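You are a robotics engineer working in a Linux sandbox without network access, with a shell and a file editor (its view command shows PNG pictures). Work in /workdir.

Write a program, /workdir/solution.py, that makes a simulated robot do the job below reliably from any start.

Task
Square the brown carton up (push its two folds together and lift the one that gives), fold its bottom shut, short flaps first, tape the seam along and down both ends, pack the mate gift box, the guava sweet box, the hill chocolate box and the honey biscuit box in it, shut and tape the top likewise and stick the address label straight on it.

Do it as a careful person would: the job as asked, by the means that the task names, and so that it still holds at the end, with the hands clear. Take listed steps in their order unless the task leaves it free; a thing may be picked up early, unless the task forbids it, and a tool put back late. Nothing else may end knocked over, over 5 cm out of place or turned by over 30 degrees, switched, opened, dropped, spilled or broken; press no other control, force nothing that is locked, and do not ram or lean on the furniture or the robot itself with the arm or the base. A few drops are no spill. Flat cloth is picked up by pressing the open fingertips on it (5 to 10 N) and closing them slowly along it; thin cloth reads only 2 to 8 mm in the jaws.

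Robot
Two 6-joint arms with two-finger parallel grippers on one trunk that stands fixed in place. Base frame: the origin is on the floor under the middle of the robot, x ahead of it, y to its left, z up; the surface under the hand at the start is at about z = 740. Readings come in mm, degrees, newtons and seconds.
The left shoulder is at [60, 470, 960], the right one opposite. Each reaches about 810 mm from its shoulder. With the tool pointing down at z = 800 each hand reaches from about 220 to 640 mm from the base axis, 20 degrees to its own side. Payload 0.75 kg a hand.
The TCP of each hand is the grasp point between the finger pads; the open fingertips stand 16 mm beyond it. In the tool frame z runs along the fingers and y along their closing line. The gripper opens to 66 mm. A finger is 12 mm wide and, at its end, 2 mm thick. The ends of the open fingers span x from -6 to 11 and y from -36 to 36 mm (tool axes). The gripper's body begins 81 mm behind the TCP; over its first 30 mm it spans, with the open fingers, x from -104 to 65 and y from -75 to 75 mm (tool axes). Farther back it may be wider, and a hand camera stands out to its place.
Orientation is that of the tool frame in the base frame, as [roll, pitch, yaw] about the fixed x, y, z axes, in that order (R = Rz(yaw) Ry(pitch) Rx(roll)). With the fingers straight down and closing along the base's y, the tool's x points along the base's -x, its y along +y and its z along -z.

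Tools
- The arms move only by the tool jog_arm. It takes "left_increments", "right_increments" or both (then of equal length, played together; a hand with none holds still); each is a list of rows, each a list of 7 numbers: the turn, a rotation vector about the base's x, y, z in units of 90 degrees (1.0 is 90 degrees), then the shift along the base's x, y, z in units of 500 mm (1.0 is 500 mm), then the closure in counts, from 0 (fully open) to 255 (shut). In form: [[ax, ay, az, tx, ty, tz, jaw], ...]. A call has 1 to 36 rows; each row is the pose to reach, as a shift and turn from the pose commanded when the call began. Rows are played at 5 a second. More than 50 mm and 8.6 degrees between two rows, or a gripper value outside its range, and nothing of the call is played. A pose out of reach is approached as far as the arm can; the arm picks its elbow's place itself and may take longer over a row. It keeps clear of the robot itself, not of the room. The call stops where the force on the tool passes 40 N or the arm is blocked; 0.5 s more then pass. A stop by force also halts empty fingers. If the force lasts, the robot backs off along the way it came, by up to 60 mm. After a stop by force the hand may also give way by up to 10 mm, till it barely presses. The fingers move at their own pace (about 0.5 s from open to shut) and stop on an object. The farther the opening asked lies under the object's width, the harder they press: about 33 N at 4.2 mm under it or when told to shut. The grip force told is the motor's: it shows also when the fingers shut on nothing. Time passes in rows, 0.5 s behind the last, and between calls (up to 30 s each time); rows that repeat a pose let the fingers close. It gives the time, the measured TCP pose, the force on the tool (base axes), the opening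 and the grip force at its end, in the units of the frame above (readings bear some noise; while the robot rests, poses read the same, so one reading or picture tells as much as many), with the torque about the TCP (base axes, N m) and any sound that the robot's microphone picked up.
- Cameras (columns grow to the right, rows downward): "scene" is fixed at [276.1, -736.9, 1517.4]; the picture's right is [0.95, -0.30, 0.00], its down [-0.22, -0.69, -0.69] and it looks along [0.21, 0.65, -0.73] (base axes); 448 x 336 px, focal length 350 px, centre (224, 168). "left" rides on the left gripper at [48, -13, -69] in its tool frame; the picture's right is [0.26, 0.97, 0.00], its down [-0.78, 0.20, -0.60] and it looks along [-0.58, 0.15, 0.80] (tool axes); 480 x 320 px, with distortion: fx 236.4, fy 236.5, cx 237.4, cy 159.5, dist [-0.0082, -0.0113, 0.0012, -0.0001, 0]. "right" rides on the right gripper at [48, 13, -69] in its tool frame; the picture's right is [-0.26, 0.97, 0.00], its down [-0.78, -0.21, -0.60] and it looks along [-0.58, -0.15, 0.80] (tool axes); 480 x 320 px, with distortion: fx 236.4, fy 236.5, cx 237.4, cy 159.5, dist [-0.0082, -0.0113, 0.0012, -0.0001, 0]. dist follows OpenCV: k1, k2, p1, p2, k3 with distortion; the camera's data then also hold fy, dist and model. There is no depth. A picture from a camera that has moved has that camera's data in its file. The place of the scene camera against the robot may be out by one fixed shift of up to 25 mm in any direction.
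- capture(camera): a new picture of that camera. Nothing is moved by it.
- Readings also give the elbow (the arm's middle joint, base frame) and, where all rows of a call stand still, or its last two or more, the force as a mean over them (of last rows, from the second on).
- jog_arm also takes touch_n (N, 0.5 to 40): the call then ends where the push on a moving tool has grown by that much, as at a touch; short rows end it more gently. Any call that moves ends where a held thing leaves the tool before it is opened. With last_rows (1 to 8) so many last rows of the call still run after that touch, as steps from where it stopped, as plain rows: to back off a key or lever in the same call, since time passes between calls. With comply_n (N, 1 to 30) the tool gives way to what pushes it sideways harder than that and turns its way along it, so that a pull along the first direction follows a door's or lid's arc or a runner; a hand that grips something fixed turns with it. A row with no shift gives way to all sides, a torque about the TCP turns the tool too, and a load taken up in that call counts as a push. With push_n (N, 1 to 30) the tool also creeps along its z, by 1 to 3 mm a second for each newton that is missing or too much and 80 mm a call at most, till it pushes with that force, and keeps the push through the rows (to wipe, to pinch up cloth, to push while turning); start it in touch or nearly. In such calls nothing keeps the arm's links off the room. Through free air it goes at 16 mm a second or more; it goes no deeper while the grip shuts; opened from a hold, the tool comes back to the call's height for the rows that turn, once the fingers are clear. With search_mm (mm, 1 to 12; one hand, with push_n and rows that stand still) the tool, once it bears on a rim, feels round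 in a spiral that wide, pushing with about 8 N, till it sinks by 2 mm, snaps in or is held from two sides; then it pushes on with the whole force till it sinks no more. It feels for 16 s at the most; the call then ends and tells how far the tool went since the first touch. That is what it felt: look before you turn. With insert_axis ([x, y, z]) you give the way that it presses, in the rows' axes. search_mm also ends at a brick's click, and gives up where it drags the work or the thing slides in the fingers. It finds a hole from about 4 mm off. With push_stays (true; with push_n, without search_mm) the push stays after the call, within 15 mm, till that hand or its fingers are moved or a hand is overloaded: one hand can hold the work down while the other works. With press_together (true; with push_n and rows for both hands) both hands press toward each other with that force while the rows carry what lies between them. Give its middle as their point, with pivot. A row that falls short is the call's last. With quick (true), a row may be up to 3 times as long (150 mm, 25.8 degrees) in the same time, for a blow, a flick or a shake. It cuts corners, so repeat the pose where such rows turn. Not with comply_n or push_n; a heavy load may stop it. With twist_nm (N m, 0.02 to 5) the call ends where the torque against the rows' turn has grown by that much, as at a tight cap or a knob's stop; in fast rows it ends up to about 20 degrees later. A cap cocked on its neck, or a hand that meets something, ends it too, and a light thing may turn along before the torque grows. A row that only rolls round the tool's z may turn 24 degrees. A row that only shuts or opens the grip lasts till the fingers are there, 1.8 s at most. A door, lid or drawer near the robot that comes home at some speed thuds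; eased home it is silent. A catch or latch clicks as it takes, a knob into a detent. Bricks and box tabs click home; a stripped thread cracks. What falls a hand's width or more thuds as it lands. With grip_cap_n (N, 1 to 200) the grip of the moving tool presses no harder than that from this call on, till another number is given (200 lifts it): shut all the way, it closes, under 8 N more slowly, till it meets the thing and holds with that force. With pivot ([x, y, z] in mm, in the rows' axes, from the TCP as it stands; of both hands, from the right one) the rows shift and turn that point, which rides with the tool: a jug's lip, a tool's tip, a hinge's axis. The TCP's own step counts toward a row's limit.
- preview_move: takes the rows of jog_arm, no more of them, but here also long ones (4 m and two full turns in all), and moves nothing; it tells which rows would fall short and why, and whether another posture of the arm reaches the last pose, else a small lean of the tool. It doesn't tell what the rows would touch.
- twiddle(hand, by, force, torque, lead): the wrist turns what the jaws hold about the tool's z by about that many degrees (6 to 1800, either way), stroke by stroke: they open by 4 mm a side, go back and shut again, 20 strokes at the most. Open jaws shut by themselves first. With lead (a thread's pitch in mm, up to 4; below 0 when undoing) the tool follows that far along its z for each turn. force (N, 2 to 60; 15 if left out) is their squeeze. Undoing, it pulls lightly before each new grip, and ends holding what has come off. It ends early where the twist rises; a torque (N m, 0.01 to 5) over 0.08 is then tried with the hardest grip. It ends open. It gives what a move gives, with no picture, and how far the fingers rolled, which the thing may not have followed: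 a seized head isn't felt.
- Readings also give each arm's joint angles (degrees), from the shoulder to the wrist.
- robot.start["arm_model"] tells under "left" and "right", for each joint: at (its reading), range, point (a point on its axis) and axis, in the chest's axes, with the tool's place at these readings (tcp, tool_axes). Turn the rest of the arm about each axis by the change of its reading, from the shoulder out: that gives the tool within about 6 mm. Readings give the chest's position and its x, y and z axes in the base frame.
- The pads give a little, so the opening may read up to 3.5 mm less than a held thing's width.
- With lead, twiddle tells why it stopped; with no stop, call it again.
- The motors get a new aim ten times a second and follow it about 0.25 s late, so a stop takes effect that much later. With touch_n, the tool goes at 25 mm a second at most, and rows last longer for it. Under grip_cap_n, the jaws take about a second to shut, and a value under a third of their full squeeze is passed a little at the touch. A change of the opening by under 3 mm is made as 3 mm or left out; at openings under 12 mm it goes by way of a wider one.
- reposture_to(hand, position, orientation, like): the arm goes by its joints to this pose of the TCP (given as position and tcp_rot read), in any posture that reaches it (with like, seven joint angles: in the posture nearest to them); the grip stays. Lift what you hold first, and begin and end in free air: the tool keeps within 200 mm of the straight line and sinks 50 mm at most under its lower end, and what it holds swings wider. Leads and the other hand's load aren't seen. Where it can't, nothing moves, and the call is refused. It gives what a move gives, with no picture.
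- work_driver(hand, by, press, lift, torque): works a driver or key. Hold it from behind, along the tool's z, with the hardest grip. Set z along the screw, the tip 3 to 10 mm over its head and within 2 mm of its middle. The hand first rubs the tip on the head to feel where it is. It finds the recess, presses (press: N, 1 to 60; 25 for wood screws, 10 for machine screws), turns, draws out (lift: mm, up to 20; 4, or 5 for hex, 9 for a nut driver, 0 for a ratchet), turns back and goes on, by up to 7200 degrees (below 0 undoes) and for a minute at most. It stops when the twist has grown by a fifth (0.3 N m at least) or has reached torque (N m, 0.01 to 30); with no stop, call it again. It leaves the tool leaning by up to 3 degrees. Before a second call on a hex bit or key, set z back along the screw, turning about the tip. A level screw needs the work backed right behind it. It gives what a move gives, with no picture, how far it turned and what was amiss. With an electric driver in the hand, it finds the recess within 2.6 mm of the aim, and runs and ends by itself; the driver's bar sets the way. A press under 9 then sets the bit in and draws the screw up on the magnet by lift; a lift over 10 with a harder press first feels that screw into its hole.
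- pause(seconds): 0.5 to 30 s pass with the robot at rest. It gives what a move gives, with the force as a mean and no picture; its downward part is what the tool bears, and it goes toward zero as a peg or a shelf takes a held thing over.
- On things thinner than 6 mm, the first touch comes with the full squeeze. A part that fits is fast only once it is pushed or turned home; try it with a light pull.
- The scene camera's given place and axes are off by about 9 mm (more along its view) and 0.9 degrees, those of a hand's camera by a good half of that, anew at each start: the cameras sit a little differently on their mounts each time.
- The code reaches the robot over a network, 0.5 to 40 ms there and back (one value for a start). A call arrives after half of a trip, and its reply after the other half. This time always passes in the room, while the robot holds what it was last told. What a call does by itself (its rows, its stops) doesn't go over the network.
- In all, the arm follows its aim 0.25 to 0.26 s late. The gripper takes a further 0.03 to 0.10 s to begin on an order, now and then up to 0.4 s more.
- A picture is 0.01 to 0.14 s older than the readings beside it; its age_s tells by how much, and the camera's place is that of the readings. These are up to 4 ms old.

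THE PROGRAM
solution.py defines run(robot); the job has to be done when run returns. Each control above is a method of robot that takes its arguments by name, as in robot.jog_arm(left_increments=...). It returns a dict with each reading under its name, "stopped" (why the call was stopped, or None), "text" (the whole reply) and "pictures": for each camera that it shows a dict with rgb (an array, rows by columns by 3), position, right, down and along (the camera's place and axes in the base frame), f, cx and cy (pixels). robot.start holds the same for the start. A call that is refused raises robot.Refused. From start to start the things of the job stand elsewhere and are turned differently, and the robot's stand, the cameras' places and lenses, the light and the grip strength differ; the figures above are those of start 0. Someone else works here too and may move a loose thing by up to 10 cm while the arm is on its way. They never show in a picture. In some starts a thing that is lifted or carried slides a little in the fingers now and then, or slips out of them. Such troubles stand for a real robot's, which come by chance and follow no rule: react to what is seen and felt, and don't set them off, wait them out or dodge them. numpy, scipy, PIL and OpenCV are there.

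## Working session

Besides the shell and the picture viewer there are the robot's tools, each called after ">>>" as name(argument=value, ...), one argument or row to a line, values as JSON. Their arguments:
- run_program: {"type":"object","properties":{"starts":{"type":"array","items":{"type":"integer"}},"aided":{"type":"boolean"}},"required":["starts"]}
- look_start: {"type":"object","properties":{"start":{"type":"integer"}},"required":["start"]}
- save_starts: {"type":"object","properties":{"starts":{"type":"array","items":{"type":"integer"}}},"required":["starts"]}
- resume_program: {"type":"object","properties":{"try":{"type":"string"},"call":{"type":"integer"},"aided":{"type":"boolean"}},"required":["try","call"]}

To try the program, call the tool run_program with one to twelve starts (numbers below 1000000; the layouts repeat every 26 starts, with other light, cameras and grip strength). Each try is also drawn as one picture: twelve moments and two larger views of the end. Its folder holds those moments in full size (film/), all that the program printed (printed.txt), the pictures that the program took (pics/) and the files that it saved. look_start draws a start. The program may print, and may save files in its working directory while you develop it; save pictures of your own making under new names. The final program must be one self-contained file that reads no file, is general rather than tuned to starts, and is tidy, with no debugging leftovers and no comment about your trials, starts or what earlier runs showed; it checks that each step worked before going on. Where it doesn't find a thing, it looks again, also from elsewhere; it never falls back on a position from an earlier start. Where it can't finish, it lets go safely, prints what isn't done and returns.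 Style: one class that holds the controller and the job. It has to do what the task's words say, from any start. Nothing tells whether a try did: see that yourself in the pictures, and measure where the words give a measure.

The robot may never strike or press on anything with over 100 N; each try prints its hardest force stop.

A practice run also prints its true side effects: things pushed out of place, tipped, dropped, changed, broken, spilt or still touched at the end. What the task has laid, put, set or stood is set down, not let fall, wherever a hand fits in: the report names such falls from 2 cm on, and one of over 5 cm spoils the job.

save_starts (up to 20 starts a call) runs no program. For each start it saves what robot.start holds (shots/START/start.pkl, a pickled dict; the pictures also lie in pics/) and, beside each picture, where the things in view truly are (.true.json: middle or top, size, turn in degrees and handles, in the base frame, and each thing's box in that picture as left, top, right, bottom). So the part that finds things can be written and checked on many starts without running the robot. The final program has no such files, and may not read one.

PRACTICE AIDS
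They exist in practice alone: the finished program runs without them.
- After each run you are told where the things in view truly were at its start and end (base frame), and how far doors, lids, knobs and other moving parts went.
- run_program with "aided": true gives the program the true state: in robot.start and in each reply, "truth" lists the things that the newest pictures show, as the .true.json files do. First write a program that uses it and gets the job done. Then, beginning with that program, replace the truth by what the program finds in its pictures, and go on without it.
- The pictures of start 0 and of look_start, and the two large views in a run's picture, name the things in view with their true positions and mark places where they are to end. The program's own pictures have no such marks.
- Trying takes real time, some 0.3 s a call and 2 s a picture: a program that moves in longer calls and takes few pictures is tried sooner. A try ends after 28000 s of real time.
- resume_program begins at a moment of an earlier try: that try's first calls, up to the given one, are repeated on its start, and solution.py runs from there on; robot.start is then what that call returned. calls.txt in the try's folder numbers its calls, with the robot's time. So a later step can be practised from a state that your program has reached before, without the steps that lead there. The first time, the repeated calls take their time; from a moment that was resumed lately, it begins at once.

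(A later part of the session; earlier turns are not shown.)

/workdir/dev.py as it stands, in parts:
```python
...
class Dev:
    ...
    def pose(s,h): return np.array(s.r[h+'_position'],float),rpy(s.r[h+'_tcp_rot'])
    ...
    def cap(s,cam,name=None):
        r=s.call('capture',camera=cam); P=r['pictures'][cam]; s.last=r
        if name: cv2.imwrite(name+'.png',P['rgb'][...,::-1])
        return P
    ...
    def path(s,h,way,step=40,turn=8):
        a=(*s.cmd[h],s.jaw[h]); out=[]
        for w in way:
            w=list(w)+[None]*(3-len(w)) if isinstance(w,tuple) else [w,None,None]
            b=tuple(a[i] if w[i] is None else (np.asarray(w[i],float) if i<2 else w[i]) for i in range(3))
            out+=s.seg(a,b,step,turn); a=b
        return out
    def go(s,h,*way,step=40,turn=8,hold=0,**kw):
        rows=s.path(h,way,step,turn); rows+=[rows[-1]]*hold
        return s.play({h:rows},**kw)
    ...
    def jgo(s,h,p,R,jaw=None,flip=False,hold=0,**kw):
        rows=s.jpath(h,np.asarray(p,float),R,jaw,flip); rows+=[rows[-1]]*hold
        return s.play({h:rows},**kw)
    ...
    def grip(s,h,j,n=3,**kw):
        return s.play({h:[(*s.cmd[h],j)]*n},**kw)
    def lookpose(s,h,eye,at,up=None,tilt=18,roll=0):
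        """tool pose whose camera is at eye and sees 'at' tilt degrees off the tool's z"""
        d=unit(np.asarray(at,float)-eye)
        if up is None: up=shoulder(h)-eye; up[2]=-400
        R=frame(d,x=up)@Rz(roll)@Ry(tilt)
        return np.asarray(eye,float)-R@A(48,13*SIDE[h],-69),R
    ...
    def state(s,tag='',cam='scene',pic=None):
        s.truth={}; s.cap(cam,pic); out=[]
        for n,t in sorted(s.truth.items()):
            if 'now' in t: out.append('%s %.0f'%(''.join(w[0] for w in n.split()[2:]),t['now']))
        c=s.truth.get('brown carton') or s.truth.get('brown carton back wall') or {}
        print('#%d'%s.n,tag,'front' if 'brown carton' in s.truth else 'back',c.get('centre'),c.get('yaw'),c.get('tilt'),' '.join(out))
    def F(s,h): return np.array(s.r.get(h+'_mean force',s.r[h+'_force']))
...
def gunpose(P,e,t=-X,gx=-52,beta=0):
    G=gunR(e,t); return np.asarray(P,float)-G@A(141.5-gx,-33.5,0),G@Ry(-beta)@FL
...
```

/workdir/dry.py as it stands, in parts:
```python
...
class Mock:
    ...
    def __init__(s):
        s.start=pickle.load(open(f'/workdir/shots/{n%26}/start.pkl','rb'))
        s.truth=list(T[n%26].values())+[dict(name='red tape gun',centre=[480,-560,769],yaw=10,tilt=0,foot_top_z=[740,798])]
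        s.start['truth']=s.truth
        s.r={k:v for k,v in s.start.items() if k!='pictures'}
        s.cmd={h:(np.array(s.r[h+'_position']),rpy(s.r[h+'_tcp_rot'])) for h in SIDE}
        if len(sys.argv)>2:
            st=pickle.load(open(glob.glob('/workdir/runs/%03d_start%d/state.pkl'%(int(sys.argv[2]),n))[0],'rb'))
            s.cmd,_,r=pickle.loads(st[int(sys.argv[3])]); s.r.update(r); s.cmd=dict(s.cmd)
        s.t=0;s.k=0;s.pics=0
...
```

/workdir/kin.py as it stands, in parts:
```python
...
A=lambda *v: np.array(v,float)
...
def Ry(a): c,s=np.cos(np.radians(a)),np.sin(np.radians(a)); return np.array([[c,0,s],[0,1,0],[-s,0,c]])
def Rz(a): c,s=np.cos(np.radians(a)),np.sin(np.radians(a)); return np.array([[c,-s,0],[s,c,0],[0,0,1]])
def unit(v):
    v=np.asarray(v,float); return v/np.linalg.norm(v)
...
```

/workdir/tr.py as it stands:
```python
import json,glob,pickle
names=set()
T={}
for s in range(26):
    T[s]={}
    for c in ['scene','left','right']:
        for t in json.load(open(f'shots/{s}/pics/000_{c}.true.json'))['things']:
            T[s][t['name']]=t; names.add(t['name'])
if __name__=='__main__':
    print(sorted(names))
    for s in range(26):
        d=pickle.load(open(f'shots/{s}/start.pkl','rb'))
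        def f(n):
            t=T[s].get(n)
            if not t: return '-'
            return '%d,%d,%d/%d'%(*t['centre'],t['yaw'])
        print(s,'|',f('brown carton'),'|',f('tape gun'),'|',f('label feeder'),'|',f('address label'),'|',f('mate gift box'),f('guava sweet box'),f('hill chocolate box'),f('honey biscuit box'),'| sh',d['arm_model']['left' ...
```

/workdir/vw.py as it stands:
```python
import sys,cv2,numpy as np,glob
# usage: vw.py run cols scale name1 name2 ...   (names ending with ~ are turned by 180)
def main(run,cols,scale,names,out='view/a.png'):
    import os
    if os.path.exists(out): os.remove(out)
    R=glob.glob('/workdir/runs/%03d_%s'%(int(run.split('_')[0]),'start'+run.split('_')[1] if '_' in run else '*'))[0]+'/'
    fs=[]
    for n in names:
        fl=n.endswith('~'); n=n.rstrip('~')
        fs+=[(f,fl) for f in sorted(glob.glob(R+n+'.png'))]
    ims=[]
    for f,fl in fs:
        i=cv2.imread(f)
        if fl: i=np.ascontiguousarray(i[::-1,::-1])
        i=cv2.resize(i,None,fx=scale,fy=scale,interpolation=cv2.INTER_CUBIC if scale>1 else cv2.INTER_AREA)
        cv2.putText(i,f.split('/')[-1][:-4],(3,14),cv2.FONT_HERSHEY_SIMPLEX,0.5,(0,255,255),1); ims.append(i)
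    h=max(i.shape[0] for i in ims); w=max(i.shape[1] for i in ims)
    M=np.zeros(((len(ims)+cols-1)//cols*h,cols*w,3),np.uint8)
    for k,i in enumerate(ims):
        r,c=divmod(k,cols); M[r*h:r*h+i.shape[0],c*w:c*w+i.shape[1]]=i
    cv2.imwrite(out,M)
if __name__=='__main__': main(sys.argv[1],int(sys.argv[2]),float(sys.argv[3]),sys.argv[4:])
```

View /workdir/view/a.png

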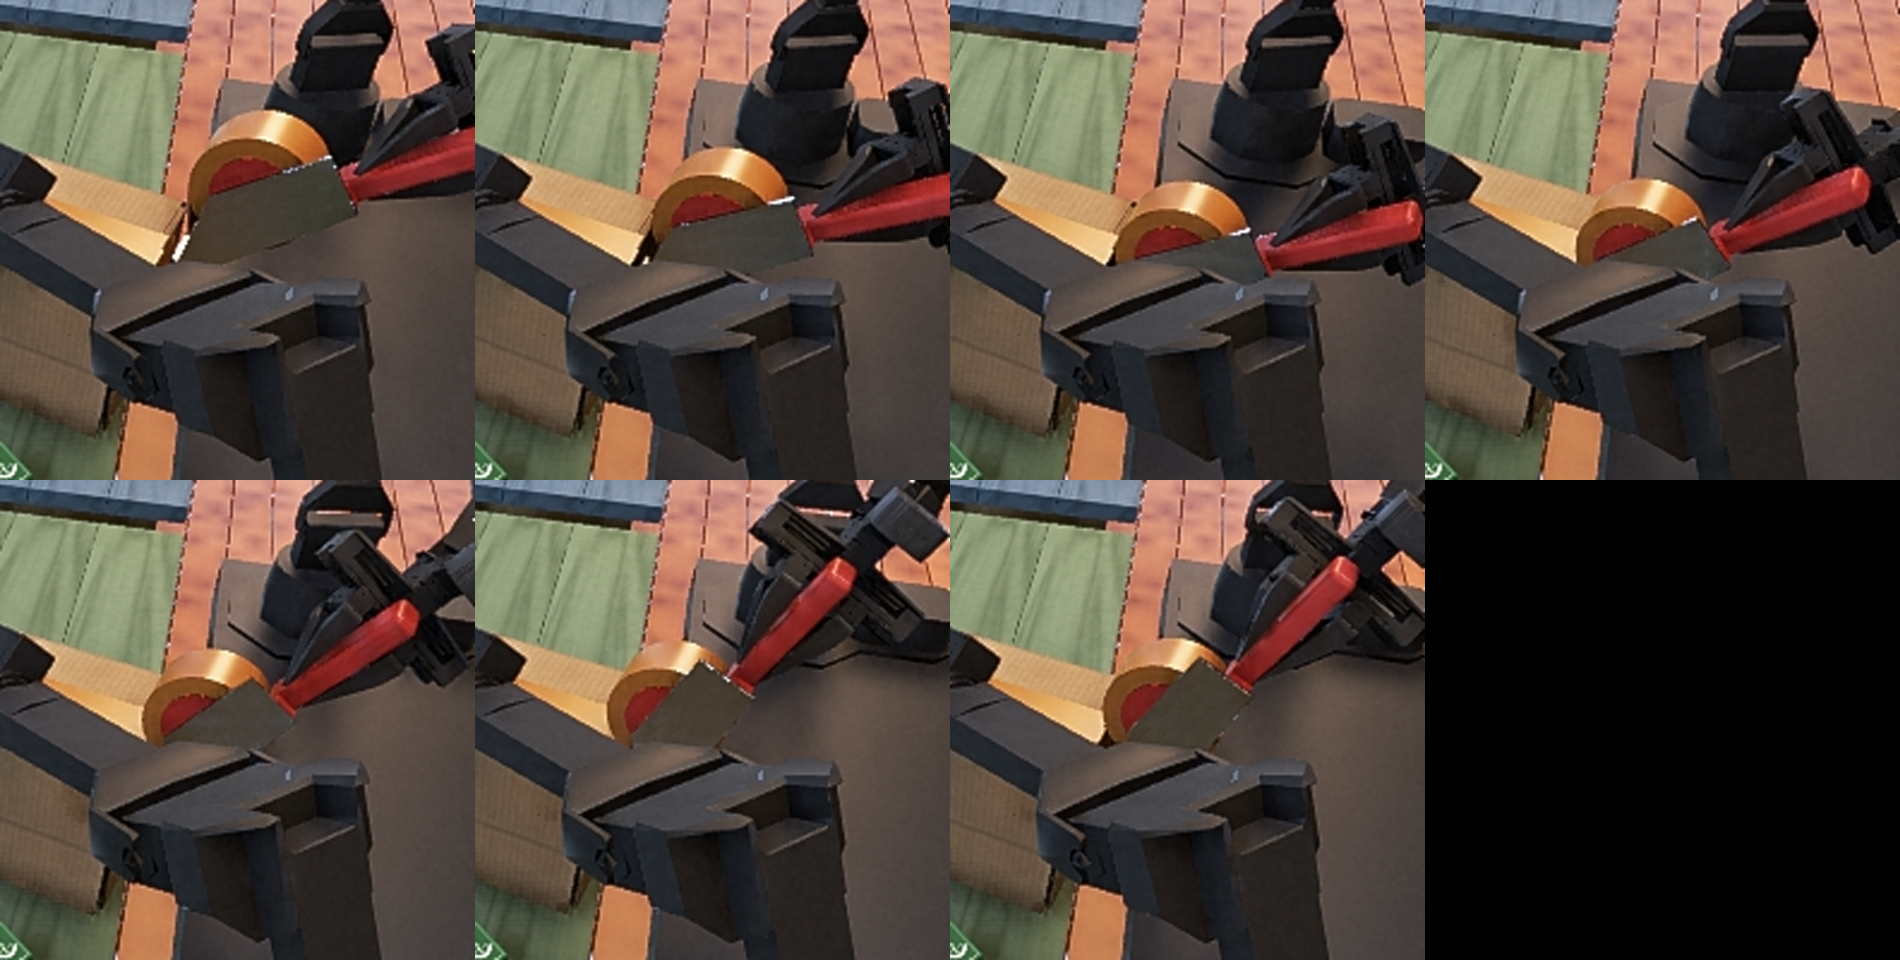

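```bash
cd /workdir && cut -c1-200 runs/058_start13/printed.txt | head -4; grep -c heard runs/058_start13/printed.txt; cat > solution.py <<'EOF'
import sys; sys.path.insert(0,'/workdir')
from dev import *
def run(robot):
    d=Dev(robot,(58,179)); d.lax=1
    h='right'
    c,n=A(357,-100,929),Rz(77)@X; l=np.cross(Z,n); B=np.array([l,n,Z])
    d.go('left',d.c('left')+Z*60,quiet=True)
    d.jgo('left',*d.lookpose('left',c+l*200+n*170+Z*60,c+l*120-Z*50),0); d.state('a0','left','a0')
    d.go(h,d.c(h)+l*10+Z*100,step=10); d.state('a1','left','a1')
    d.go(h,d.c(h)+l*0+Z*50-n*150,step=20); d.state('a2','left','a2'); d.cap('scene','a3')
    d.jgo('left',*d.lookpose('left',c+l*240+n*30+Z*60,c+l*120-Z*50),0); d.state('a4','left','a4')
    d.jgo('left',*d.lookpose('left',c+l*50+n*100+Z*230,c),0); d.state('a5','left','a5')
EOF
python3 dry.py 13 58 179
```

```text
   ['heard: rip']
#167 a0 front [328.0, -186.0, 876.0] -14.0 90 bbf 90 btf -4 bw 89 fbf 90 lbf 90 lw 91 rbf 93 rw 91
    roller [204.2 -70.7 915.2] in tool [121.1  43.3 149.1] tcp in gun [-52.3 -15.8  -0.4] beta 51 []
#167  r p [  78.8  -37.6 1063.3] e [ 1.3 -3.3 -8.2] [-2.3 -1.4  0. ] F [ 2.8 -5.4 -4.8] w 21.9 q [111   4 105 -65  72  36]
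1
  UNREACHABLE left [ 361.2  -39.2 1095.6] None
calls 10 time 13 pics 5Traceback (most recent call last):
  File "/workdir/dry.py", line 52, in <module>
    with contextlib.redirect_stdout(buf): runpy.run_path('/workdir/solution.py')['run'](m)
                                          ~~~~~~~~~~~~~~~~~~~~~~~~~~~~~~~~~~~~~~~~~~~~~^^^
  File "/workdir/solution.py", line 12, in run
    d.jgo('left',*d.lookpose('left',c+l*50+n*100+Z*230,c),0); d.state('a5','left','a5')
    ~~~~~^^^^^^^^^^^^^^^^^^^^^^^^^^^^^^^^^^^^^^^^^^^^^^^^^^^
  File "/workdir/dev.py", line 96, in jgo
    rows=s.jpath(h,np.asarray(p,float),R,jaw,flip); rows+=[rows[-1]]*hold
  File "/workdir/dev.py", line 92, in jpath
    P=[fk(h,q0+(q1-q0)*k/n) for k in range(0,n+1)]
                ~~^~~
TypeError: unsupported operand type(s) for -: 'NoneType' and 'float'
```

```bash
cd /workdir && sed -i 's/c+l\*50+n\*100+Z\*230,c)/c+l*100+n*200+Z*200,c)/' solution.py && python3 dry.py 13 58 179
```

```text
calls 12 time 14 pics 6
```

>>> resume_program(
  try="058_start13",
  call=179,
  aided=true,
)

```text
start 13: the program ran to its end; ended at 250 s after 12 calls; force stops 0; side effects: parcel gun is still touched; picture: runs/059_start13/film.png
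truly, at the start (base frame, mm): brown carton middle [417.0, -67.0, 742.0], turned -90.0 degrees; mate gift box middle [360.0, 134.0, 760.0], turned 50.0 degrees; brown carton inside top [372.0, -67.0, 828.0], turned -90.0 degrees; guava sweet box middle [309.0, 264.0, 757.0], turned -138.0 degrees; hill chocolate box middle [490.0, 172.0, 753.0], turned -16.0 degrees; honey biscuit box middle [434.0, 314.0, 760.0], turned -30.0 degrees; address label middle [613.0, 115.0, 815.0], turned -76.0 degrees; brown carton left bottom flap middle [327.0, -31.0, 749.0], turned to 0.0 degrees (shut 90.0, open 0.0); brown carton front bottom flap middle [323.0, -66.0, 742.0], turned to 0.0 degrees (shut 90.0, open 0.0); brown carton left wall middle [417.0, -32.0, 749.0], turned to 2.0 degrees (shut 90.0, open 0.0); brown carton left top flap middle [507.0, -32.0, 749.0], turned to 0.0 degrees (shut 90.0, open 0.0); brown carton back bottom flap middle [322.0, -236.0, 752.0], turned to 0.0 degrees (shut 90.0, open 0.0); brown carton front top flap middle [510.0, -68.0, 742.0], turned to 0.0 degrees (shut 90.0, open 0.0); brown carton back wall middle [416.0, -237.0, 752.0], turned to 178.0 degrees (shut 90.0, open 0.0); brown carton back top flap middle [509.0, -237.0, 752.0], turned to 0.0 degrees (shut 90.0, open 0.0); label feeder middle [638.0, 121.0, 777.0], turned -76.0 degrees
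truly, at the end (base frame, mm): brown carton middle [337.0, -179.0, 876.0], turned -12.0 degrees; mate gift box middle [360.0, 134.0, 760.0], turned 50.0 degrees; brown carton inside top [355.0, -94.0, 921.0], turned -12.0 degrees; guava sweet box middle [309.0, 264.0, 757.0], turned -138.0 degrees; hill chocolate box middle [490.0, 172.0, 753.0], turned -16.0 degrees; honey biscuit box middle [434.0, 314.0, 760.0], turned -30.0 degrees; address label middle [613.0, 115.0, 815.0], turned -76.0 degrees; red tape gun middle [116.0, -196.0, 1159.0], turned -11.0 degrees; brown carton back bottom flap middle [362.0, -51.0, 927.0], turned to 90.3 degrees (shut 90.0, open 0.0); brown carton back wall middle [371.0, -9.0, 876.0], turned to 89.0 degrees (shut 90.0, open 0.0); brown carton left bottom flap middle [277.0, -76.0, 923.0], turned to 90.0 degrees (shut 90.0, open 0.0); brown carton front bottom flap middle [346.0, -137.0, 927.0], turned to 90.3 degrees (shut 90.0, open 0.0); brown carton right bottom flap middle [431.0, -112.0, 921.0], turned to 93.2 degrees (shut 90.0, open 0.0); brown carton left wall middle [235.0, -68.0, 876.0], turned to 91.0 degrees (shut 90.0, open 0.0); brown carton right wall middle [473.0, -120.0, 876.0], turned to 91.0 degrees (shut 90.0, open 0.0); brown carton back top flap middle [371.0, -10.0, 783.0], turned to 1.3 degrees (shut 90.0, open 0.0)
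truly, parts that move: brown carton left bottom flap turns from 90 (shut) to 0 (open) degrees: 0 at the start, 0 to 90 on the way, 90 at the end; brown carton front bottom flap turns from 90 (shut) to 0 (open) degrees: 0 at the start, 0 to 90.3 on the way, 90.3 at the end; brown carton left wall turns from 90 (shut) to 0 (open) degrees: 2 at the start, 2 to 91.1 on the way, 91 at the end; brown carton left top flap turns from 90 (shut) to 0 (open) degrees: 0 at the start, -0.1 to 0 on the way, -0.1 at the end; brown carton back bottom flap turns from 90 (shut) to 0 (open) degrees: 0 at the start, 0 to 90.3 on the way, 90.3 at the end; brown carton front top flap turns from 90 (shut) to 0 (open) degrees: 0 at the start, 0 to 0 on the way, 0 at the end; brown carton back wall turns from 90 (shut) to 0 (open) degrees: 178 at the start, 89 to 178 on the way, 89 at the end; brown carton back top flap turns from 90 (shut) to 0 (open) degrees: 0 at the start, -3.7 to 1.3 on the way, 1.3 at the end
#181  l p [237.   36.6 964.9] e [ 4.2  1.7 -3. ] [1.3 1.6 1.4] F [ 4.  -6.5 -0.9] w 66.0 q [ 63   3 114  27  26 -28]
#182 a0 back [371.0, -9.0, 876.0] None None bbf 90 btf 1 bw 89 fbf 90 lbf 90 ltf -0 lw 91
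#183  r p [ 116.1  -42.9 1140.4] e [  1.2   0.9 -15.2] [-2.9 -1.1 -0.6] F [ 0.6 -2.3 -7.5] w 22.5 q [ 98  -5  92 -40  68  19]
#184 a1 front [337.0, -179.0, 876.0] -12.0 90 bbf 90 btf 1 bw 89 fbf 90 lbf 90 ltf -0 lw 91
   ['heard: snap']
#185  r p [  79.1 -185.4 1202. ] e [-2.   4.6 -3.6] [-2.  -1.2  0.1] F [-0.8  5.6  0.1] w 22.5 q [115 -28 101 -43  88  22]
#186 a2 front [337.0, -179.0, 876.0] -12.0 90 bbf 90 btf 1 bw 89 fbf 90 lbf 90 ltf -0 lw 91
#188  l p [199.1 -52.1 954.7] e [ 2.1  5.  -1. ] [1.  0.2 0.8] F [-0.5  9.1 -1.7] w 66.0 q [ 87  34  67 -36  76  34]
#189 a4 front [337.0, -179.0, 876.0] -12.0 90 bbf 90 btf 1 bw 89 fbf 90 lbf 90 ltf -0 lw 91
#190  l p [ 345.3   50.4 1081.9] e [ 5.1 -0.1 -8.4] [2.  1.3 1.5] F [ 5.6 -7.5  2.4] w 66.0 q [ 49  13  73  18  71 -15]
#191 a5 front [337.0, -179.0, 876.0] -12.0 90 bbf 90 btf 1 bw 89 fbf 90 lbf 90 lw 91 rbf 93 rw 91
```

```bash
cd /workdir && python3 vw.py 59 3 1.3 a0~ a1~ a2~ a3 a4~ a5~
```

```text
(no output)
```

View /workdir/view/a.png

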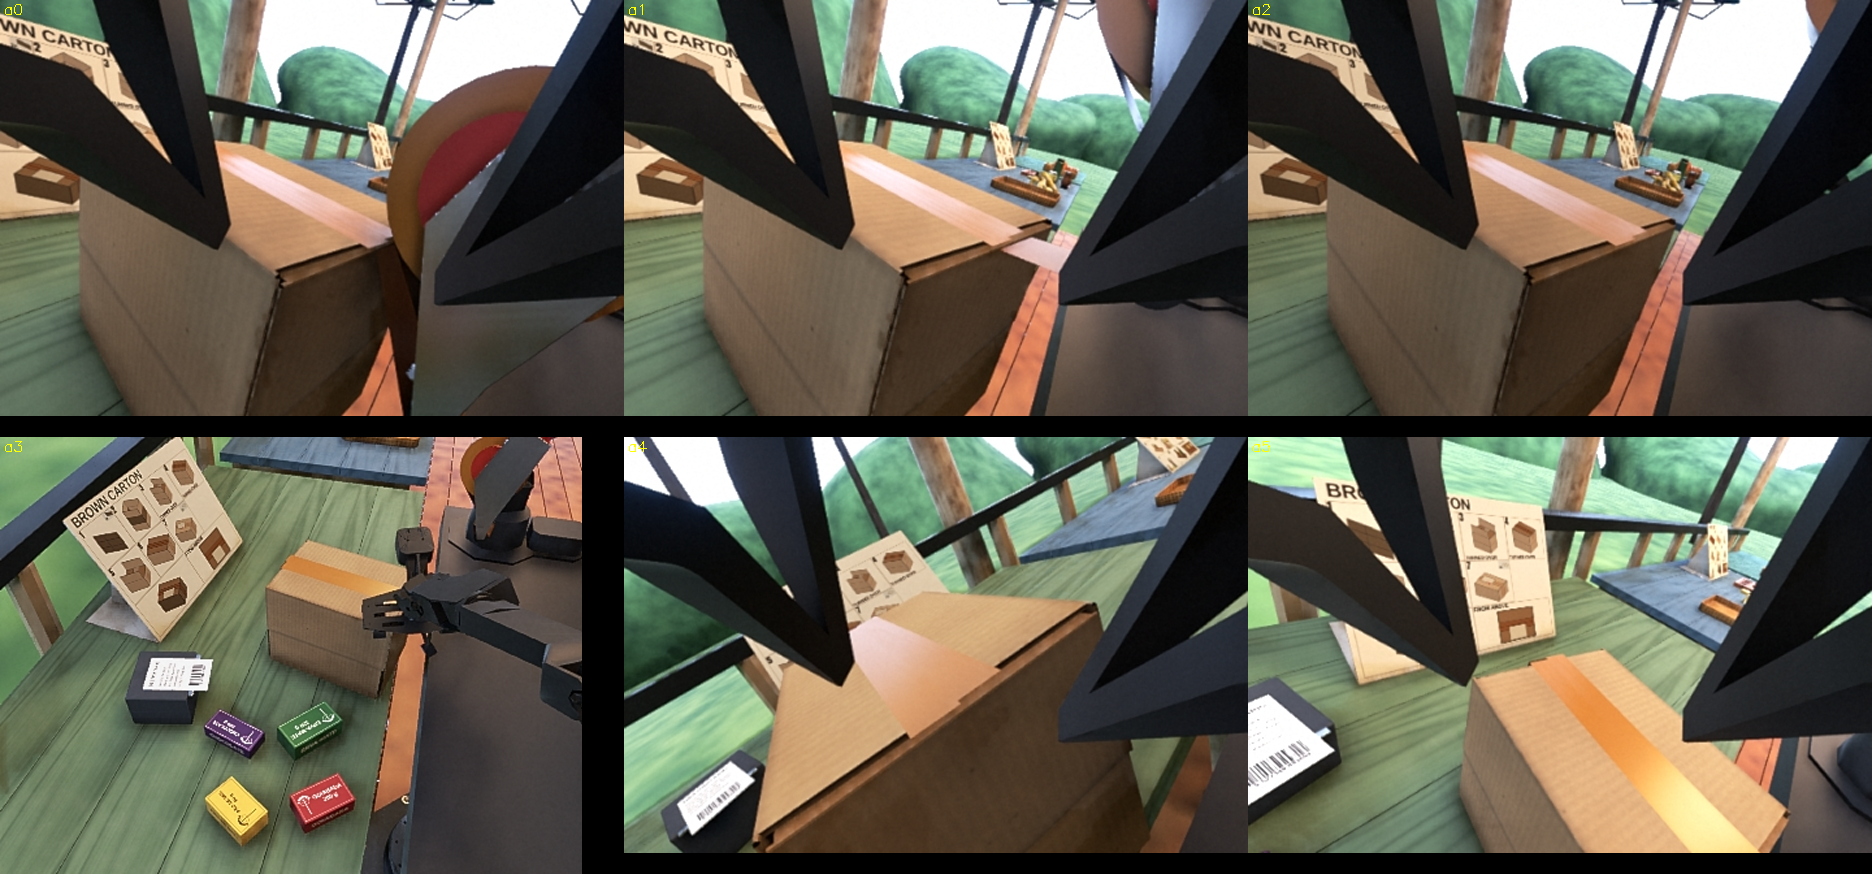

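```bash
cd /workdir && cat > solution.py <<'EOF'
import sys; sys.path.insert(0,'/workdir')
from dev import *
def run(robot):
    d=Dev(robot,(57,165)); d.lax=1
    h='right'
    c,n=A(349,-102,929),Rz(76)@X; l=np.cross(Z,n); B=np.array([l,n,Z])
    def gp(s,z,e,o=0):
        p,R=gunpose(c+s*l+z*Z+o*n,e,l,beta=50,gx=-52); return p,R@Rz(180)
    def st(tag,cam='right'):
        d.state(tag,cam,pic=tag); g=d.truth['red tape gun']; p,R=d.pose(h); gc=A(*g['centre']); gy=-R[:,1]; gx=unit(gc-A(*g['handles'][0])-17*gy); gy=unit(gy-gx*(gx@gy))
        print('    roller',B@(gc+141.5*gx-50.5*gy-c),'read',B@(p+R@A(122,35,150)-c),'F',B@d.F(h),'M',d.r['right_moment'])
    d.go(h,gp(122,-3,22),step=8,turn=3,quiet=True); st('a0')
    for k,(s,z) in enumerate(((132,-3),(138,-3),(134,-6),(122,-12),(112,-25),(110,-45))):
        d.go(h,gp(s,z,20),step=3,quiet=True); st('b%d'%k)
    d.go('left',d.c('left')+Z*60,quiet=True)
    d.jgo('left',*d.lookpose('left',c+l*170+n*190+Z*30,c+l*130-Z*50),0); d.state('c0','left','c0')
EOF
python3 dry.py 13 57 165
```

```text
calls 2 time 2 pics 1Traceback (most recent call last):
  File "/workdir/dry.py", line 52, in <module>
    with contextlib.redirect_stdout(buf): runpy.run_path('/workdir/solution.py')['run'](m)
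                                          ~~~~~~~~~~~~~~~~~~~~~~~~~~~~~~~~~~~~~~~~~~~~~^^^
  File "/workdir/solution.py", line 12, in run
    d.go(h,gp(122,-3,22),step=8,turn=3,quiet=True); st('a0')
                                                    ~~^^^^^^
  File "/workdir/solution.py", line 10, in st
    d.state(tag,cam,pic=tag); g=d.truth['red tape gun']; p,R=d.pose(h); gc=A(*g['centre']); gy=-R[:,1]; gx=unit(gc-A(*g['handles'][0])-17*gy); gy=unit(gy-gx*(gx@gy))
                                                                                                                      ~^^^^^^^^^^^
KeyError: 'handles'
```

>>> resume_program(
  try="057_start13",
  call=165,
  aided=true,
)

```text
start 13: the program ran to its end; ended at 240 s after 17 calls; force stops 0; side effects: parcel gun is still touched; picture: runs/060_start13/film.png
truly, at the start (base frame, mm): brown carton middle [417.0, -67.0, 742.0], turned -90.0 degrees; mate gift box middle [360.0, 134.0, 760.0], turned 50.0 degrees; brown carton inside top [372.0, -67.0, 828.0], turned -90.0 degrees; guava sweet box middle [309.0, 264.0, 757.0], turned -138.0 degrees; hill chocolate box middle [490.0, 172.0, 753.0], turned -16.0 degrees; honey biscuit box middle [434.0, 314.0, 760.0], turned -30.0 degrees; address label middle [613.0, 115.0, 815.0], turned -76.0 degrees; brown carton left bottom flap middle [327.0, -31.0, 749.0], turned to 0.0 degrees (shut 90.0, open 0.0); brown carton front bottom flap middle [323.0, -66.0, 742.0], turned to 0.0 degrees (shut 90.0, open 0.0); brown carton left wall middle [417.0, -32.0, 749.0], turned to 2.0 degrees (shut 90.0, open 0.0); brown carton left top flap middle [507.0, -32.0, 749.0], turned to 0.0 degrees (shut 90.0, open 0.0); brown carton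 back bottom flap middle [322.0, -236.0, 752.0], turned to 0.0 degrees (shut 90.0, open 0.0); brown carton front top flap middle [510.0, -68.0, 742.0], turned to 0.0 degrees (shut 90.0, open 0.0); brown carton back wall middle [416.0, -237.0, 752.0], turned to 178.0 degrees (shut 90.0, open 0.0); brown carton back top flap middle [509.0, -237.0, 752.0], turned to 0.0 degrees (shut 90.0, open 0.0); label feeder middle [638.0, 121.0, 777.0], turned -76.0 degrees
truly, at the end (base frame, mm): mate gift box middle [360.0, 134.0, 760.0], turned 50.0 degrees; brown carton inside top [366.0, -98.0, 921.0], turned -12.0 degrees; guava sweet box middle [309.0, 264.0, 757.0], turned -138.0 degrees; hill chocolate box middle [490.0, 172.0, 753.0], turned -16.0 degrees; honey biscuit box middle [434.0, 314.0, 760.0], turned -30.0 degrees; address label middle [613.0, 115.0, 815.0], turned -76.0 degrees; red tape gun middle [129.0, -49.0, 969.0], turned -14.0 degrees; brown carton left wall middle [245.0, -72.0, 876.0], turned to 91.0 degrees (shut 90.0, open 0.0); brown carton left bottom flap middle [287.0, -80.0, 923.0], turned to 90.0 degrees (shut 90.0, open 0.0); brown carton back wall middle [380.0, -12.0, 876.0], turned to 89.0 degrees (shut 90.0, open 0.0); brown carton back bottom flap middle [371.0, -54.0, 927.0], turned to 90.3 degrees (shut 90.0, open 0.0); brown carton left top flap middle [245.0, -72.0, 787.0], turned to -0.1 degrees (shut 90.0, open 0.0); brown carton back top flap middle [380.0, -12.0, 783.0], turned to 0.1 degrees (shut 90.0, open 0.0); brown carton front bottom flap middle [357.0, -140.0, 927.0], turned to 90.2 degrees (shut 90.0, open 0.0); label feeder middle [638.0, 121.0, 777.0], turned -76.0 degrees
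truly, parts that move: brown carton left bottom flap turns from 90 (shut) to 0 (open) degrees: 0 at the start, 0 to 90 on the way, 90 at the end; brown carton front bottom flap turns from 90 (shut) to 0 (open) degrees: 0 at the start, 0 to 90.3 on the way, 90.2 at the end; brown carton left wall turns from 90 (shut) to 0 (open) degrees: 2 at the start, 2 to 91.1 on the way, 91 at the end; brown carton left top flap turns from 90 (shut) to 0 (open) degrees: 0 at the start, -0.1 to 0 on the way, -0.1 at the end; brown carton back bottom flap turns from 90 (shut) to 0 (open) degrees: 0 at the start, 0 to 90.3 on the way, 90.3 at the end; brown carton front top flap turns from 90 (shut) to 0 (open) degrees: 0 at the start, 0 to 0 on the way, 0 at the end; brown carton back wall turns from 90 (shut) to 0 (open) degrees: 178 at the start, 89 to 178 on the way, 89 at the end; brown carton back top flap turns from 90 (shut) to 0 (open) degrees: 0 at the start, -3.7 to 0.1 on the way, 0.1 at the end
   ['heard: rip']
#167 a0 back [367.0, -17.0, 876.0] None None bbf 90 btf -4 bw 89 fbf 90 lbf 90 ltf -0 lw 91
    roller [107.7  -7.8  12.7] read [111.4  -1.8   2.7] F [-4.2 -4.1  0.7] M [-0.11, -0.42, -0.02]
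#169 b0 back [367.0, -17.0, 876.0] None None bbf 90 btf -4 bw 89 fbf 90 lbf 90 ltf -0 lw 91
    roller [118.7  -4.3  11.8] read [122.1   0.1   2.2] F [-5.8 -3.4  0.3] M [-0.12, -0.31, 0.13]
#171 b1 back [367.0, -17.0, 876.0] None None bbf 90 btf -4 bw 89 fbf 90 lbf 90 ltf -0 lw 91
    roller [138.2  -4.8  -8.7] read [135.3  -1.   -4.7] F [-4.1 -4.8 -2.5] M [0.1, 0.22, 0.01]
#173 b2 back [367.0, -17.0, 876.0] None None bbf 90 btf -4 bw 89 fbf 90 lbf 90 ltf -0 lw 91
    roller [137.9  -1.9 -12.4] read [133.5  -0.5  -7.7] F [ 1.5  1.4 -2. ] M [0.0, 0.24, -0.13]
#175 b3 back [367.0, -17.0, 876.0] None None bbf 90 btf -4 bw 89 fbf 90 lbf 90 ltf -0 lw 91
    roller [137.5  -2.7 -28.9] read [130.9   0.6 -19.2] F [ 8.   2.6 -5. ] M [0.0, 0.57, -0.22]
   ['heard: snap, rip']
#177 b4 back [367.0, -17.0, 876.0] None None bbf 90 btf -3 bw 89 fbf 90 lbf 90 ltf -0 lw 91
    roller [136.3   1.4 -50.8] read [122.7   1.5 -30.2] F [ 7.2  0.5 -2.6] M [0.09, 0.67, -0.26]
#179 b5 back [368.0, -17.0, 876.0] None None bbf 90 btf -3 bw 89 fbf 90 lbf 90 ltf -0 lw 91
    roller [134.9  -0.2 -66.7] read [122.2   2.6 -46.9] F [ 5.8  0.  -0.5] M [0.07, 0.75, -0.28]
#181  l p [252.2  44.1 942.8] e [ 4.6  2.7 -2.5] [1.7 1.7 1.4] F [ 4.2 -5.5 -1.9] w 66.0 q [ 52  10 116  67  38 -72]
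#182 c0 back [380.0, -12.0, 876.0] None None bbf 90 btf 0 bw 89 fbf 90 lbf 90 ltf -0 lw 91
```

```bash
cd /workdir && python3 vw.py 60 1 2 c0~
```

```text
(no output)
```

View /workdir/view/a.png

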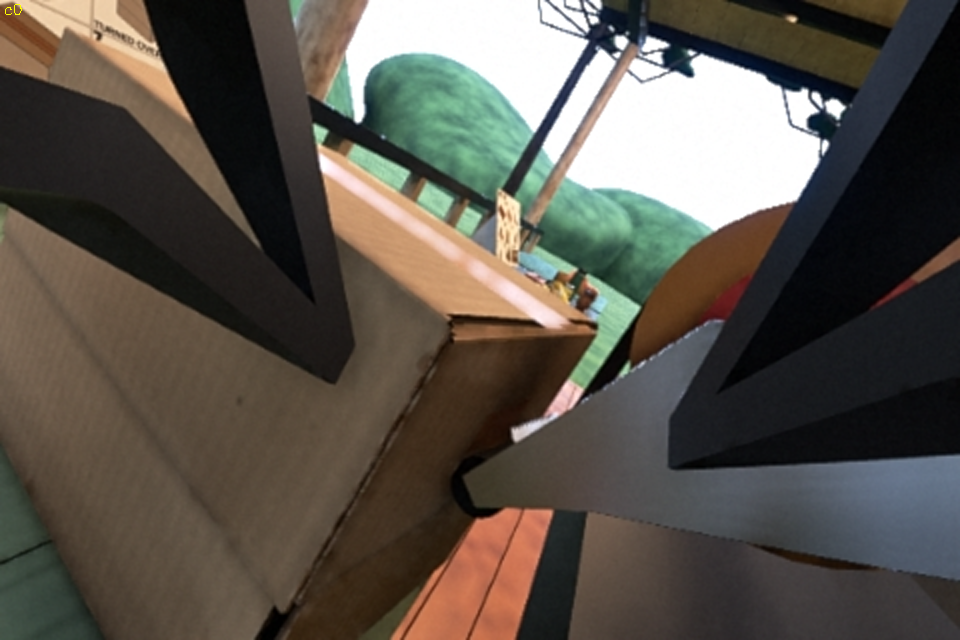

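```bash
cd /workdir && sed -i "s/dict(name='red tape gun',centre=\[480,-560,769\]/dict(name='red tape gun',handles=[[400,-600,769]],centre=[480,-560,769]/" dry.py && cat > solution.py <<'EOF'
import sys; sys.path.insert(0,'/workdir')
from dev import *
def run(robot):
    d=Dev(robot,(57,165)); d.lax=1
    h='right'
    c,n=A(349,-102,929),Rz(76)@X; l=np.cross(Z,n); B=np.array([l,n,Z])
    def gp(s,z,e,o=0):
        p,R=gunpose(c+s*l+z*Z+o*n,e,l,beta=50,gx=-52); return p,R@Rz(180)
    def st(tag,cam='right'):
        d.state(tag,cam); g=d.truth['red tape gun']; p,R=d.pose(h); gc=A(*g['centre']); gy=-R[:,1]; gx=unit(gc-A(*g['handles'][0])-17*gy); gy=unit(gy-gx*(gx@gy))
        print('    roller',B@(gc+141.5*gx-50.5*gy-c),'read',B@(p+R@A(122,35,150)-c),'F',B@d.F(h),'M',d.r['right_moment'])
    d.go(h,gp(122,-3,30),gp(140,-3,30),step=5,turn=3,quiet=True); st('a0')
    for k,(s,z,e) in enumerate(((122,0,30),(108,2,30),(106,-20,30),(106,-42,30),(106,-42,38),(106,-42,46),(106,-42,54))):
        d.go(h,gp(s,z,e),step=4,turn=3,quiet=True); st('b%d'%k)
    d.go(h,gp(150,-42,54),step=8,quiet=True)
    d.go('left',d.c('left')+Z*60,quiet=True)
    d.jgo('left',*d.lookpose('left',c+l*170+n*190+Z*30,c+l*130-Z*50),0,quiet=True); d.cap('left','c0')
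    d.go(h,gp(170,100,54),gp(170,100,54,-150),step=15,quiet=True); d.cap('left','c1')
    d.jgo(h,*d.lookpose(h,c-l*230-n*170+Z*190,c-l*124-Z*30,roll=0,tilt=36)); d.cap(h,'c2')
EOF
python3 dry.py 13 57 165
```

```text
  UNREACHABLE right [ 520.8 -276.  1048.6] None
calls 22 time 27 pics 10Traceback (most recent call last):
  File "/workdir/dry.py", line 52, in <module>
    with contextlib.redirect_stdout(buf): runpy.run_path('/workdir/solution.py')['run'](m)
                                          ~~~~~~~~~~~~~~~~~~~~~~~~~~~~~~~~~~~~~~~~~~~~~^^^
  File "/workdir/solution.py", line 19, in run
    d.jgo(h,*d.lookpose(h,c-l*230-n*170+Z*190,c-l*124-Z*30,roll=0,tilt=36)); d.cap(h,'c2')
    ~~~~~^^^^^^^^^^^^^^^^^^^^^^^^^^^^^^^^^^^^^^^^^^^^^^^^^^^^^^^^^^^^^^^^^^
  File "/workdir/dev.py", line 96, in jgo
    rows=s.jpath(h,np.asarray(p,float),R,jaw,flip); rows+=[rows[-1]]*hold
  File "/workdir/dev.py", line 92, in jpath
    P=[fk(h,q0+(q1-q0)*k/n) for k in range(0,n+1)]
                ~~^~~
TypeError: unsupported operand type(s) for -: 'NoneType' and 'float'
```

```bash
cd /workdir && python3 - <<'EOF'
s=open('solution.py').read()
s=s[:s.index("    d.jgo(h,*d.lookpose(h,c-l*230")]
s+='''    G=Rz(33); p=A(469,-462,769)+G@A(-52,-17,0); R=G@Ry(-36)@FL@Rz(180)
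    d.jgo(h,p+Z*280,R,quiet=True); d.go(h,p+Z*70,quiet=True); d.go(h,p-Z*3,step=10,hold=1); d.grip(h,60,quiet=True); d.go(h,p+Z*130,step=20,quiet=True); d.cap(h); print(d.truth['red tape gun'])
    d.jgo(h,*d.lookpose(h,c-l*200-n*150+Z*70,c-l*124-Z*30),0); d.cap(h,'c2')
'''
open('solution.py','w').write(s)
EOF
python3 dry.py 13 57 165
```

```text
calls 30 time 46 pics 12
```

>>> resume_program(
  try="057_start13",
  call=165,
  aided=true,
)

```text
start 13: the program ran to its end; ended at 271 s after 30 calls; force stops 0; side effects: parcel back is still touched; picture: runs/061_start13/film.png
truly, at the start (base frame, mm): brown carton middle [417.0, -67.0, 742.0], turned -90.0 degrees; mate gift box middle [360.0, 134.0, 760.0], turned 50.0 degrees; brown carton inside top [372.0, -67.0, 828.0], turned -90.0 degrees; guava sweet box middle [309.0, 264.0, 757.0], turned -138.0 degrees; hill chocolate box middle [490.0, 172.0, 753.0], turned -16.0 degrees; honey biscuit box middle [434.0, 314.0, 760.0], turned -30.0 degrees; address label middle [613.0, 115.0, 815.0], turned -76.0 degrees; brown carton left bottom flap middle [327.0, -31.0, 749.0], turned to 0.0 degrees (shut 90.0, open 0.0); brown carton front bottom flap middle [323.0, -66.0, 742.0], turned to 0.0 degrees (shut 90.0, open 0.0); brown carton left wall middle [417.0, -32.0, 749.0], turned to 2.0 degrees (shut 90.0, open 0.0); brown carton left top flap middle [507.0, -32.0, 749.0], turned to 0.0 degrees (shut 90.0, open 0.0); brown carton back bottom flap middle [322.0, -236.0, 752.0], turned to 0.0 degrees (shut 90.0, open 0.0); brown carton front top flap middle [510.0, -68.0, 742.0], turned to 0.0 degrees (shut 90.0, open 0.0); brown carton back wall middle [416.0, -237.0, 752.0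], turned to 178.0 degrees (shut 90.0, open 0.0); brown carton back top flap middle [509.0, -237.0, 752.0], turned to 0.0 degrees (shut 90.0, open 0.0); label feeder middle [638.0, 121.0, 777.0], turned -76.0 degrees
truly, at the end (base frame, mm): brown carton middle [400.0, -130.0, 876.0], turned 6.0 degrees; mate gift box middle [360.0, 134.0, 760.0], turned 50.0 degrees; brown carton inside top [390.0, -44.0, 921.0], turned 6.0 degrees; guava sweet box middle [309.0, 264.0, 757.0], turned -138.0 degrees; hill chocolate box middle [490.0, 172.0, 753.0], turned -16.0 degrees; honey biscuit box middle [434.0, 314.0, 760.0], turned -30.0 degrees; address label middle [613.0, 115.0, 815.0], turned -76.0 degrees; brown carton left bottom flap middle [311.0, -51.0, 923.0], turned to 90.0 degrees (shut 90.0, open 0.0); brown carton left wall middle [268.0, -56.0, 876.0], turned to 91.0 degrees (shut 90.0, open 0.0); brown carton back bottom flap middle [383.0, 0.0, 927.0], turned to 90.2 degrees (shut 90.0, open 0.0); brown carton back wall middle [378.0, 42.0, 876.0], turned to 89.0 degrees (shut 90.0, open 0.0); brown carton front bottom flap middle [395.0, -87.0, 927.0], turned to 90.2 degrees (shut 90.0, open 0.0); brown carton left top flap middle [268.0, -56.0, 787.0], turned to -0.1 degrees (shut 90.0, open 0.0); brown carton right bottom flap middle [467.0, -36.0, 921.0], turned to 93.1 degrees (shut 90.0, open 0.0); brown carton back top flap middle [378.0, 42.0, 783.0], turned to 0.3 degrees (shut 90.0, open 0.0); brown carton right wall middle [510.0, -31.0, 876.0], turned to 91.0 degrees (shut 90.0, open 0.0)
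truly, parts that move: brown carton left bottom flap turns from 90 (shut) to 0 (open) degrees: 0 at the start, 0 to 90 on the way, 90 at the end; brown carton front bottom flap turns from 90 (shut) to 0 (open) degrees: 0 at the start, 0 to 90.3 on the way, 90.2 at the end; brown carton left wall turns from 90 (shut) to 0 (open) degrees: 2 at the start, 2 to 91.1 on the way, 91 at the end; brown carton left top flap turns from 90 (shut) to 0 (open) degrees: 0 at the start, -0.1 to 0 on the way, -0.1 at the end; brown carton back bottom flap turns from 90 (shut) to 0 (open) degrees: 0 at the start, 0 to 90.3 on the way, 90.2 at the end; brown carton front top flap turns from 90 (shut) to 0 (open) degrees: 0 at the start, 0 to 0.7 on the way, 0.7 at the end; brown carton back wall turns from 90 (shut) to 0 (open) degrees: 178 at the start, 89 to 178 on the way, 89 at the end; brown carton back top flap turns from 90 (shut) to 0 (open) degrees: 0 at the start, -3.7 to 0.5 on the way, 0.3 at the end
   ['heard: rip']
#167 a0 back [367.0, -17.0, 876.0] None None bbf 90 btf -4 bw 89 fbf 90 lbf 90 ltf -0 lw 91
    roller [127.6  -3.2   8.5] read [131.6  -0.1   1.5] F [-2.  -4.2  0.4] M [-0.08, -0.28, -0.02]
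#169 b0 back [367.0, -17.0, 876.0] None None bbf 90 btf -4 bw 89 fbf 90 lbf 90 ltf -0 lw 91
    roller [137.7  -3.3 -19. ] read [130.5  -0.7 -11.8] F [ 6.6  6.2 -4.5] M [0.08, 0.61, -0.14]
   ['heard: rip']
#171 b1 back [367.0, -17.0, 876.0] None None bbf 90 btf -4 bw 89 fbf 90 lbf 90 ltf -0 lw 91
    roller [136.8  -0.2 -29.4] read [120.6   0.6 -11.5] F [ 8.5  5.9 -5.1] M [0.13, 0.86, -0.25]
   ['heard: rip']
#173 b2 back [367.0, -17.0, 876.0] None None bbf 90 btf -3 bw 89 fbf 90 lbf 90 ltf -0 lw 91
    roller [134.6   0.4 -41.6] read [119.8   1.1 -25.1] F [ 5.4 -0.8 -1. ] M [0.05, 0.9, -0.22]
#175 b3 back [368.0, -17.0, 876.0] None None bbf 90 btf -3 bw 89 fbf 90 lbf 90 ltf -0 lw 91
    roller [134.6   0.6 -63.6] read [119.5   1.2 -46.5] F [ 5.5 -0.7 -1.2] M [0.09, 0.87, -0.09]
#177 b4 back [368.0, -17.0, 876.0] None None bbf 90 btf -3 bw 89 fbf 90 lbf 90 ltf -0 lw 91
    roller [134.7   1.3 -69.3] read [117.5   1.7 -53.7] F [ 7.2  5.4 -5.7] M [0.29, 0.68, -0.04]
#179 b5 back [368.0, -17.0, 876.0] None None bbf 90 btf -3 bw 89 fbf 90 lbf 90 ltf -0 lw 91
    roller [138.7  -2.5 -66.5] read [119.8  -0.6 -53.1] F [ 6.9  1.  -5.5] M [0.14, 0.48, -0.09]
#181 b6 back [368.0, -17.0, 876.0] None None bbf 90 btf -3 bw 89 fbf 90 lbf 90 ltf -0 lw 91
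    roller [147.8  -0.6 -63.1] read [126.6   1.1 -52.4] F [ 7.8  0.8 -2.3] M [0.12, 0.59, -0.11]
   ['heard: snap']
#190  r p [ 433.8 -502.8  770.9] e [-0.8  1.8  4.9] [0.2 0.7 2. ] F [-2.4  0.8  6.5] w 21.9 q [-20  24 132  87  29  44]
{'name': 'red tape gun', 'centre': [471.0, -457.0, 769.0], 'size': [307.0, 125.0, 58.0], 'yaw': 34.0, 'tilt': 0, 'foot_top_z': [740.0, 798.0], 'handles': [[403.0, -523.0, 769.0]]}
#194  r p [ 517.3 -221.4  959.5] e [ 0.1 -1.4 -2.7] [-1.2 -0.1 -0.5] F [-11.1  -2.   -0.4] w 65.8 q [ 13  44  54  46  98 -46]
```

```bash
cd /workdir && python3 vw.py 61 3 1.3 c0~ c1~ c2~
```

```text
(no output)
```

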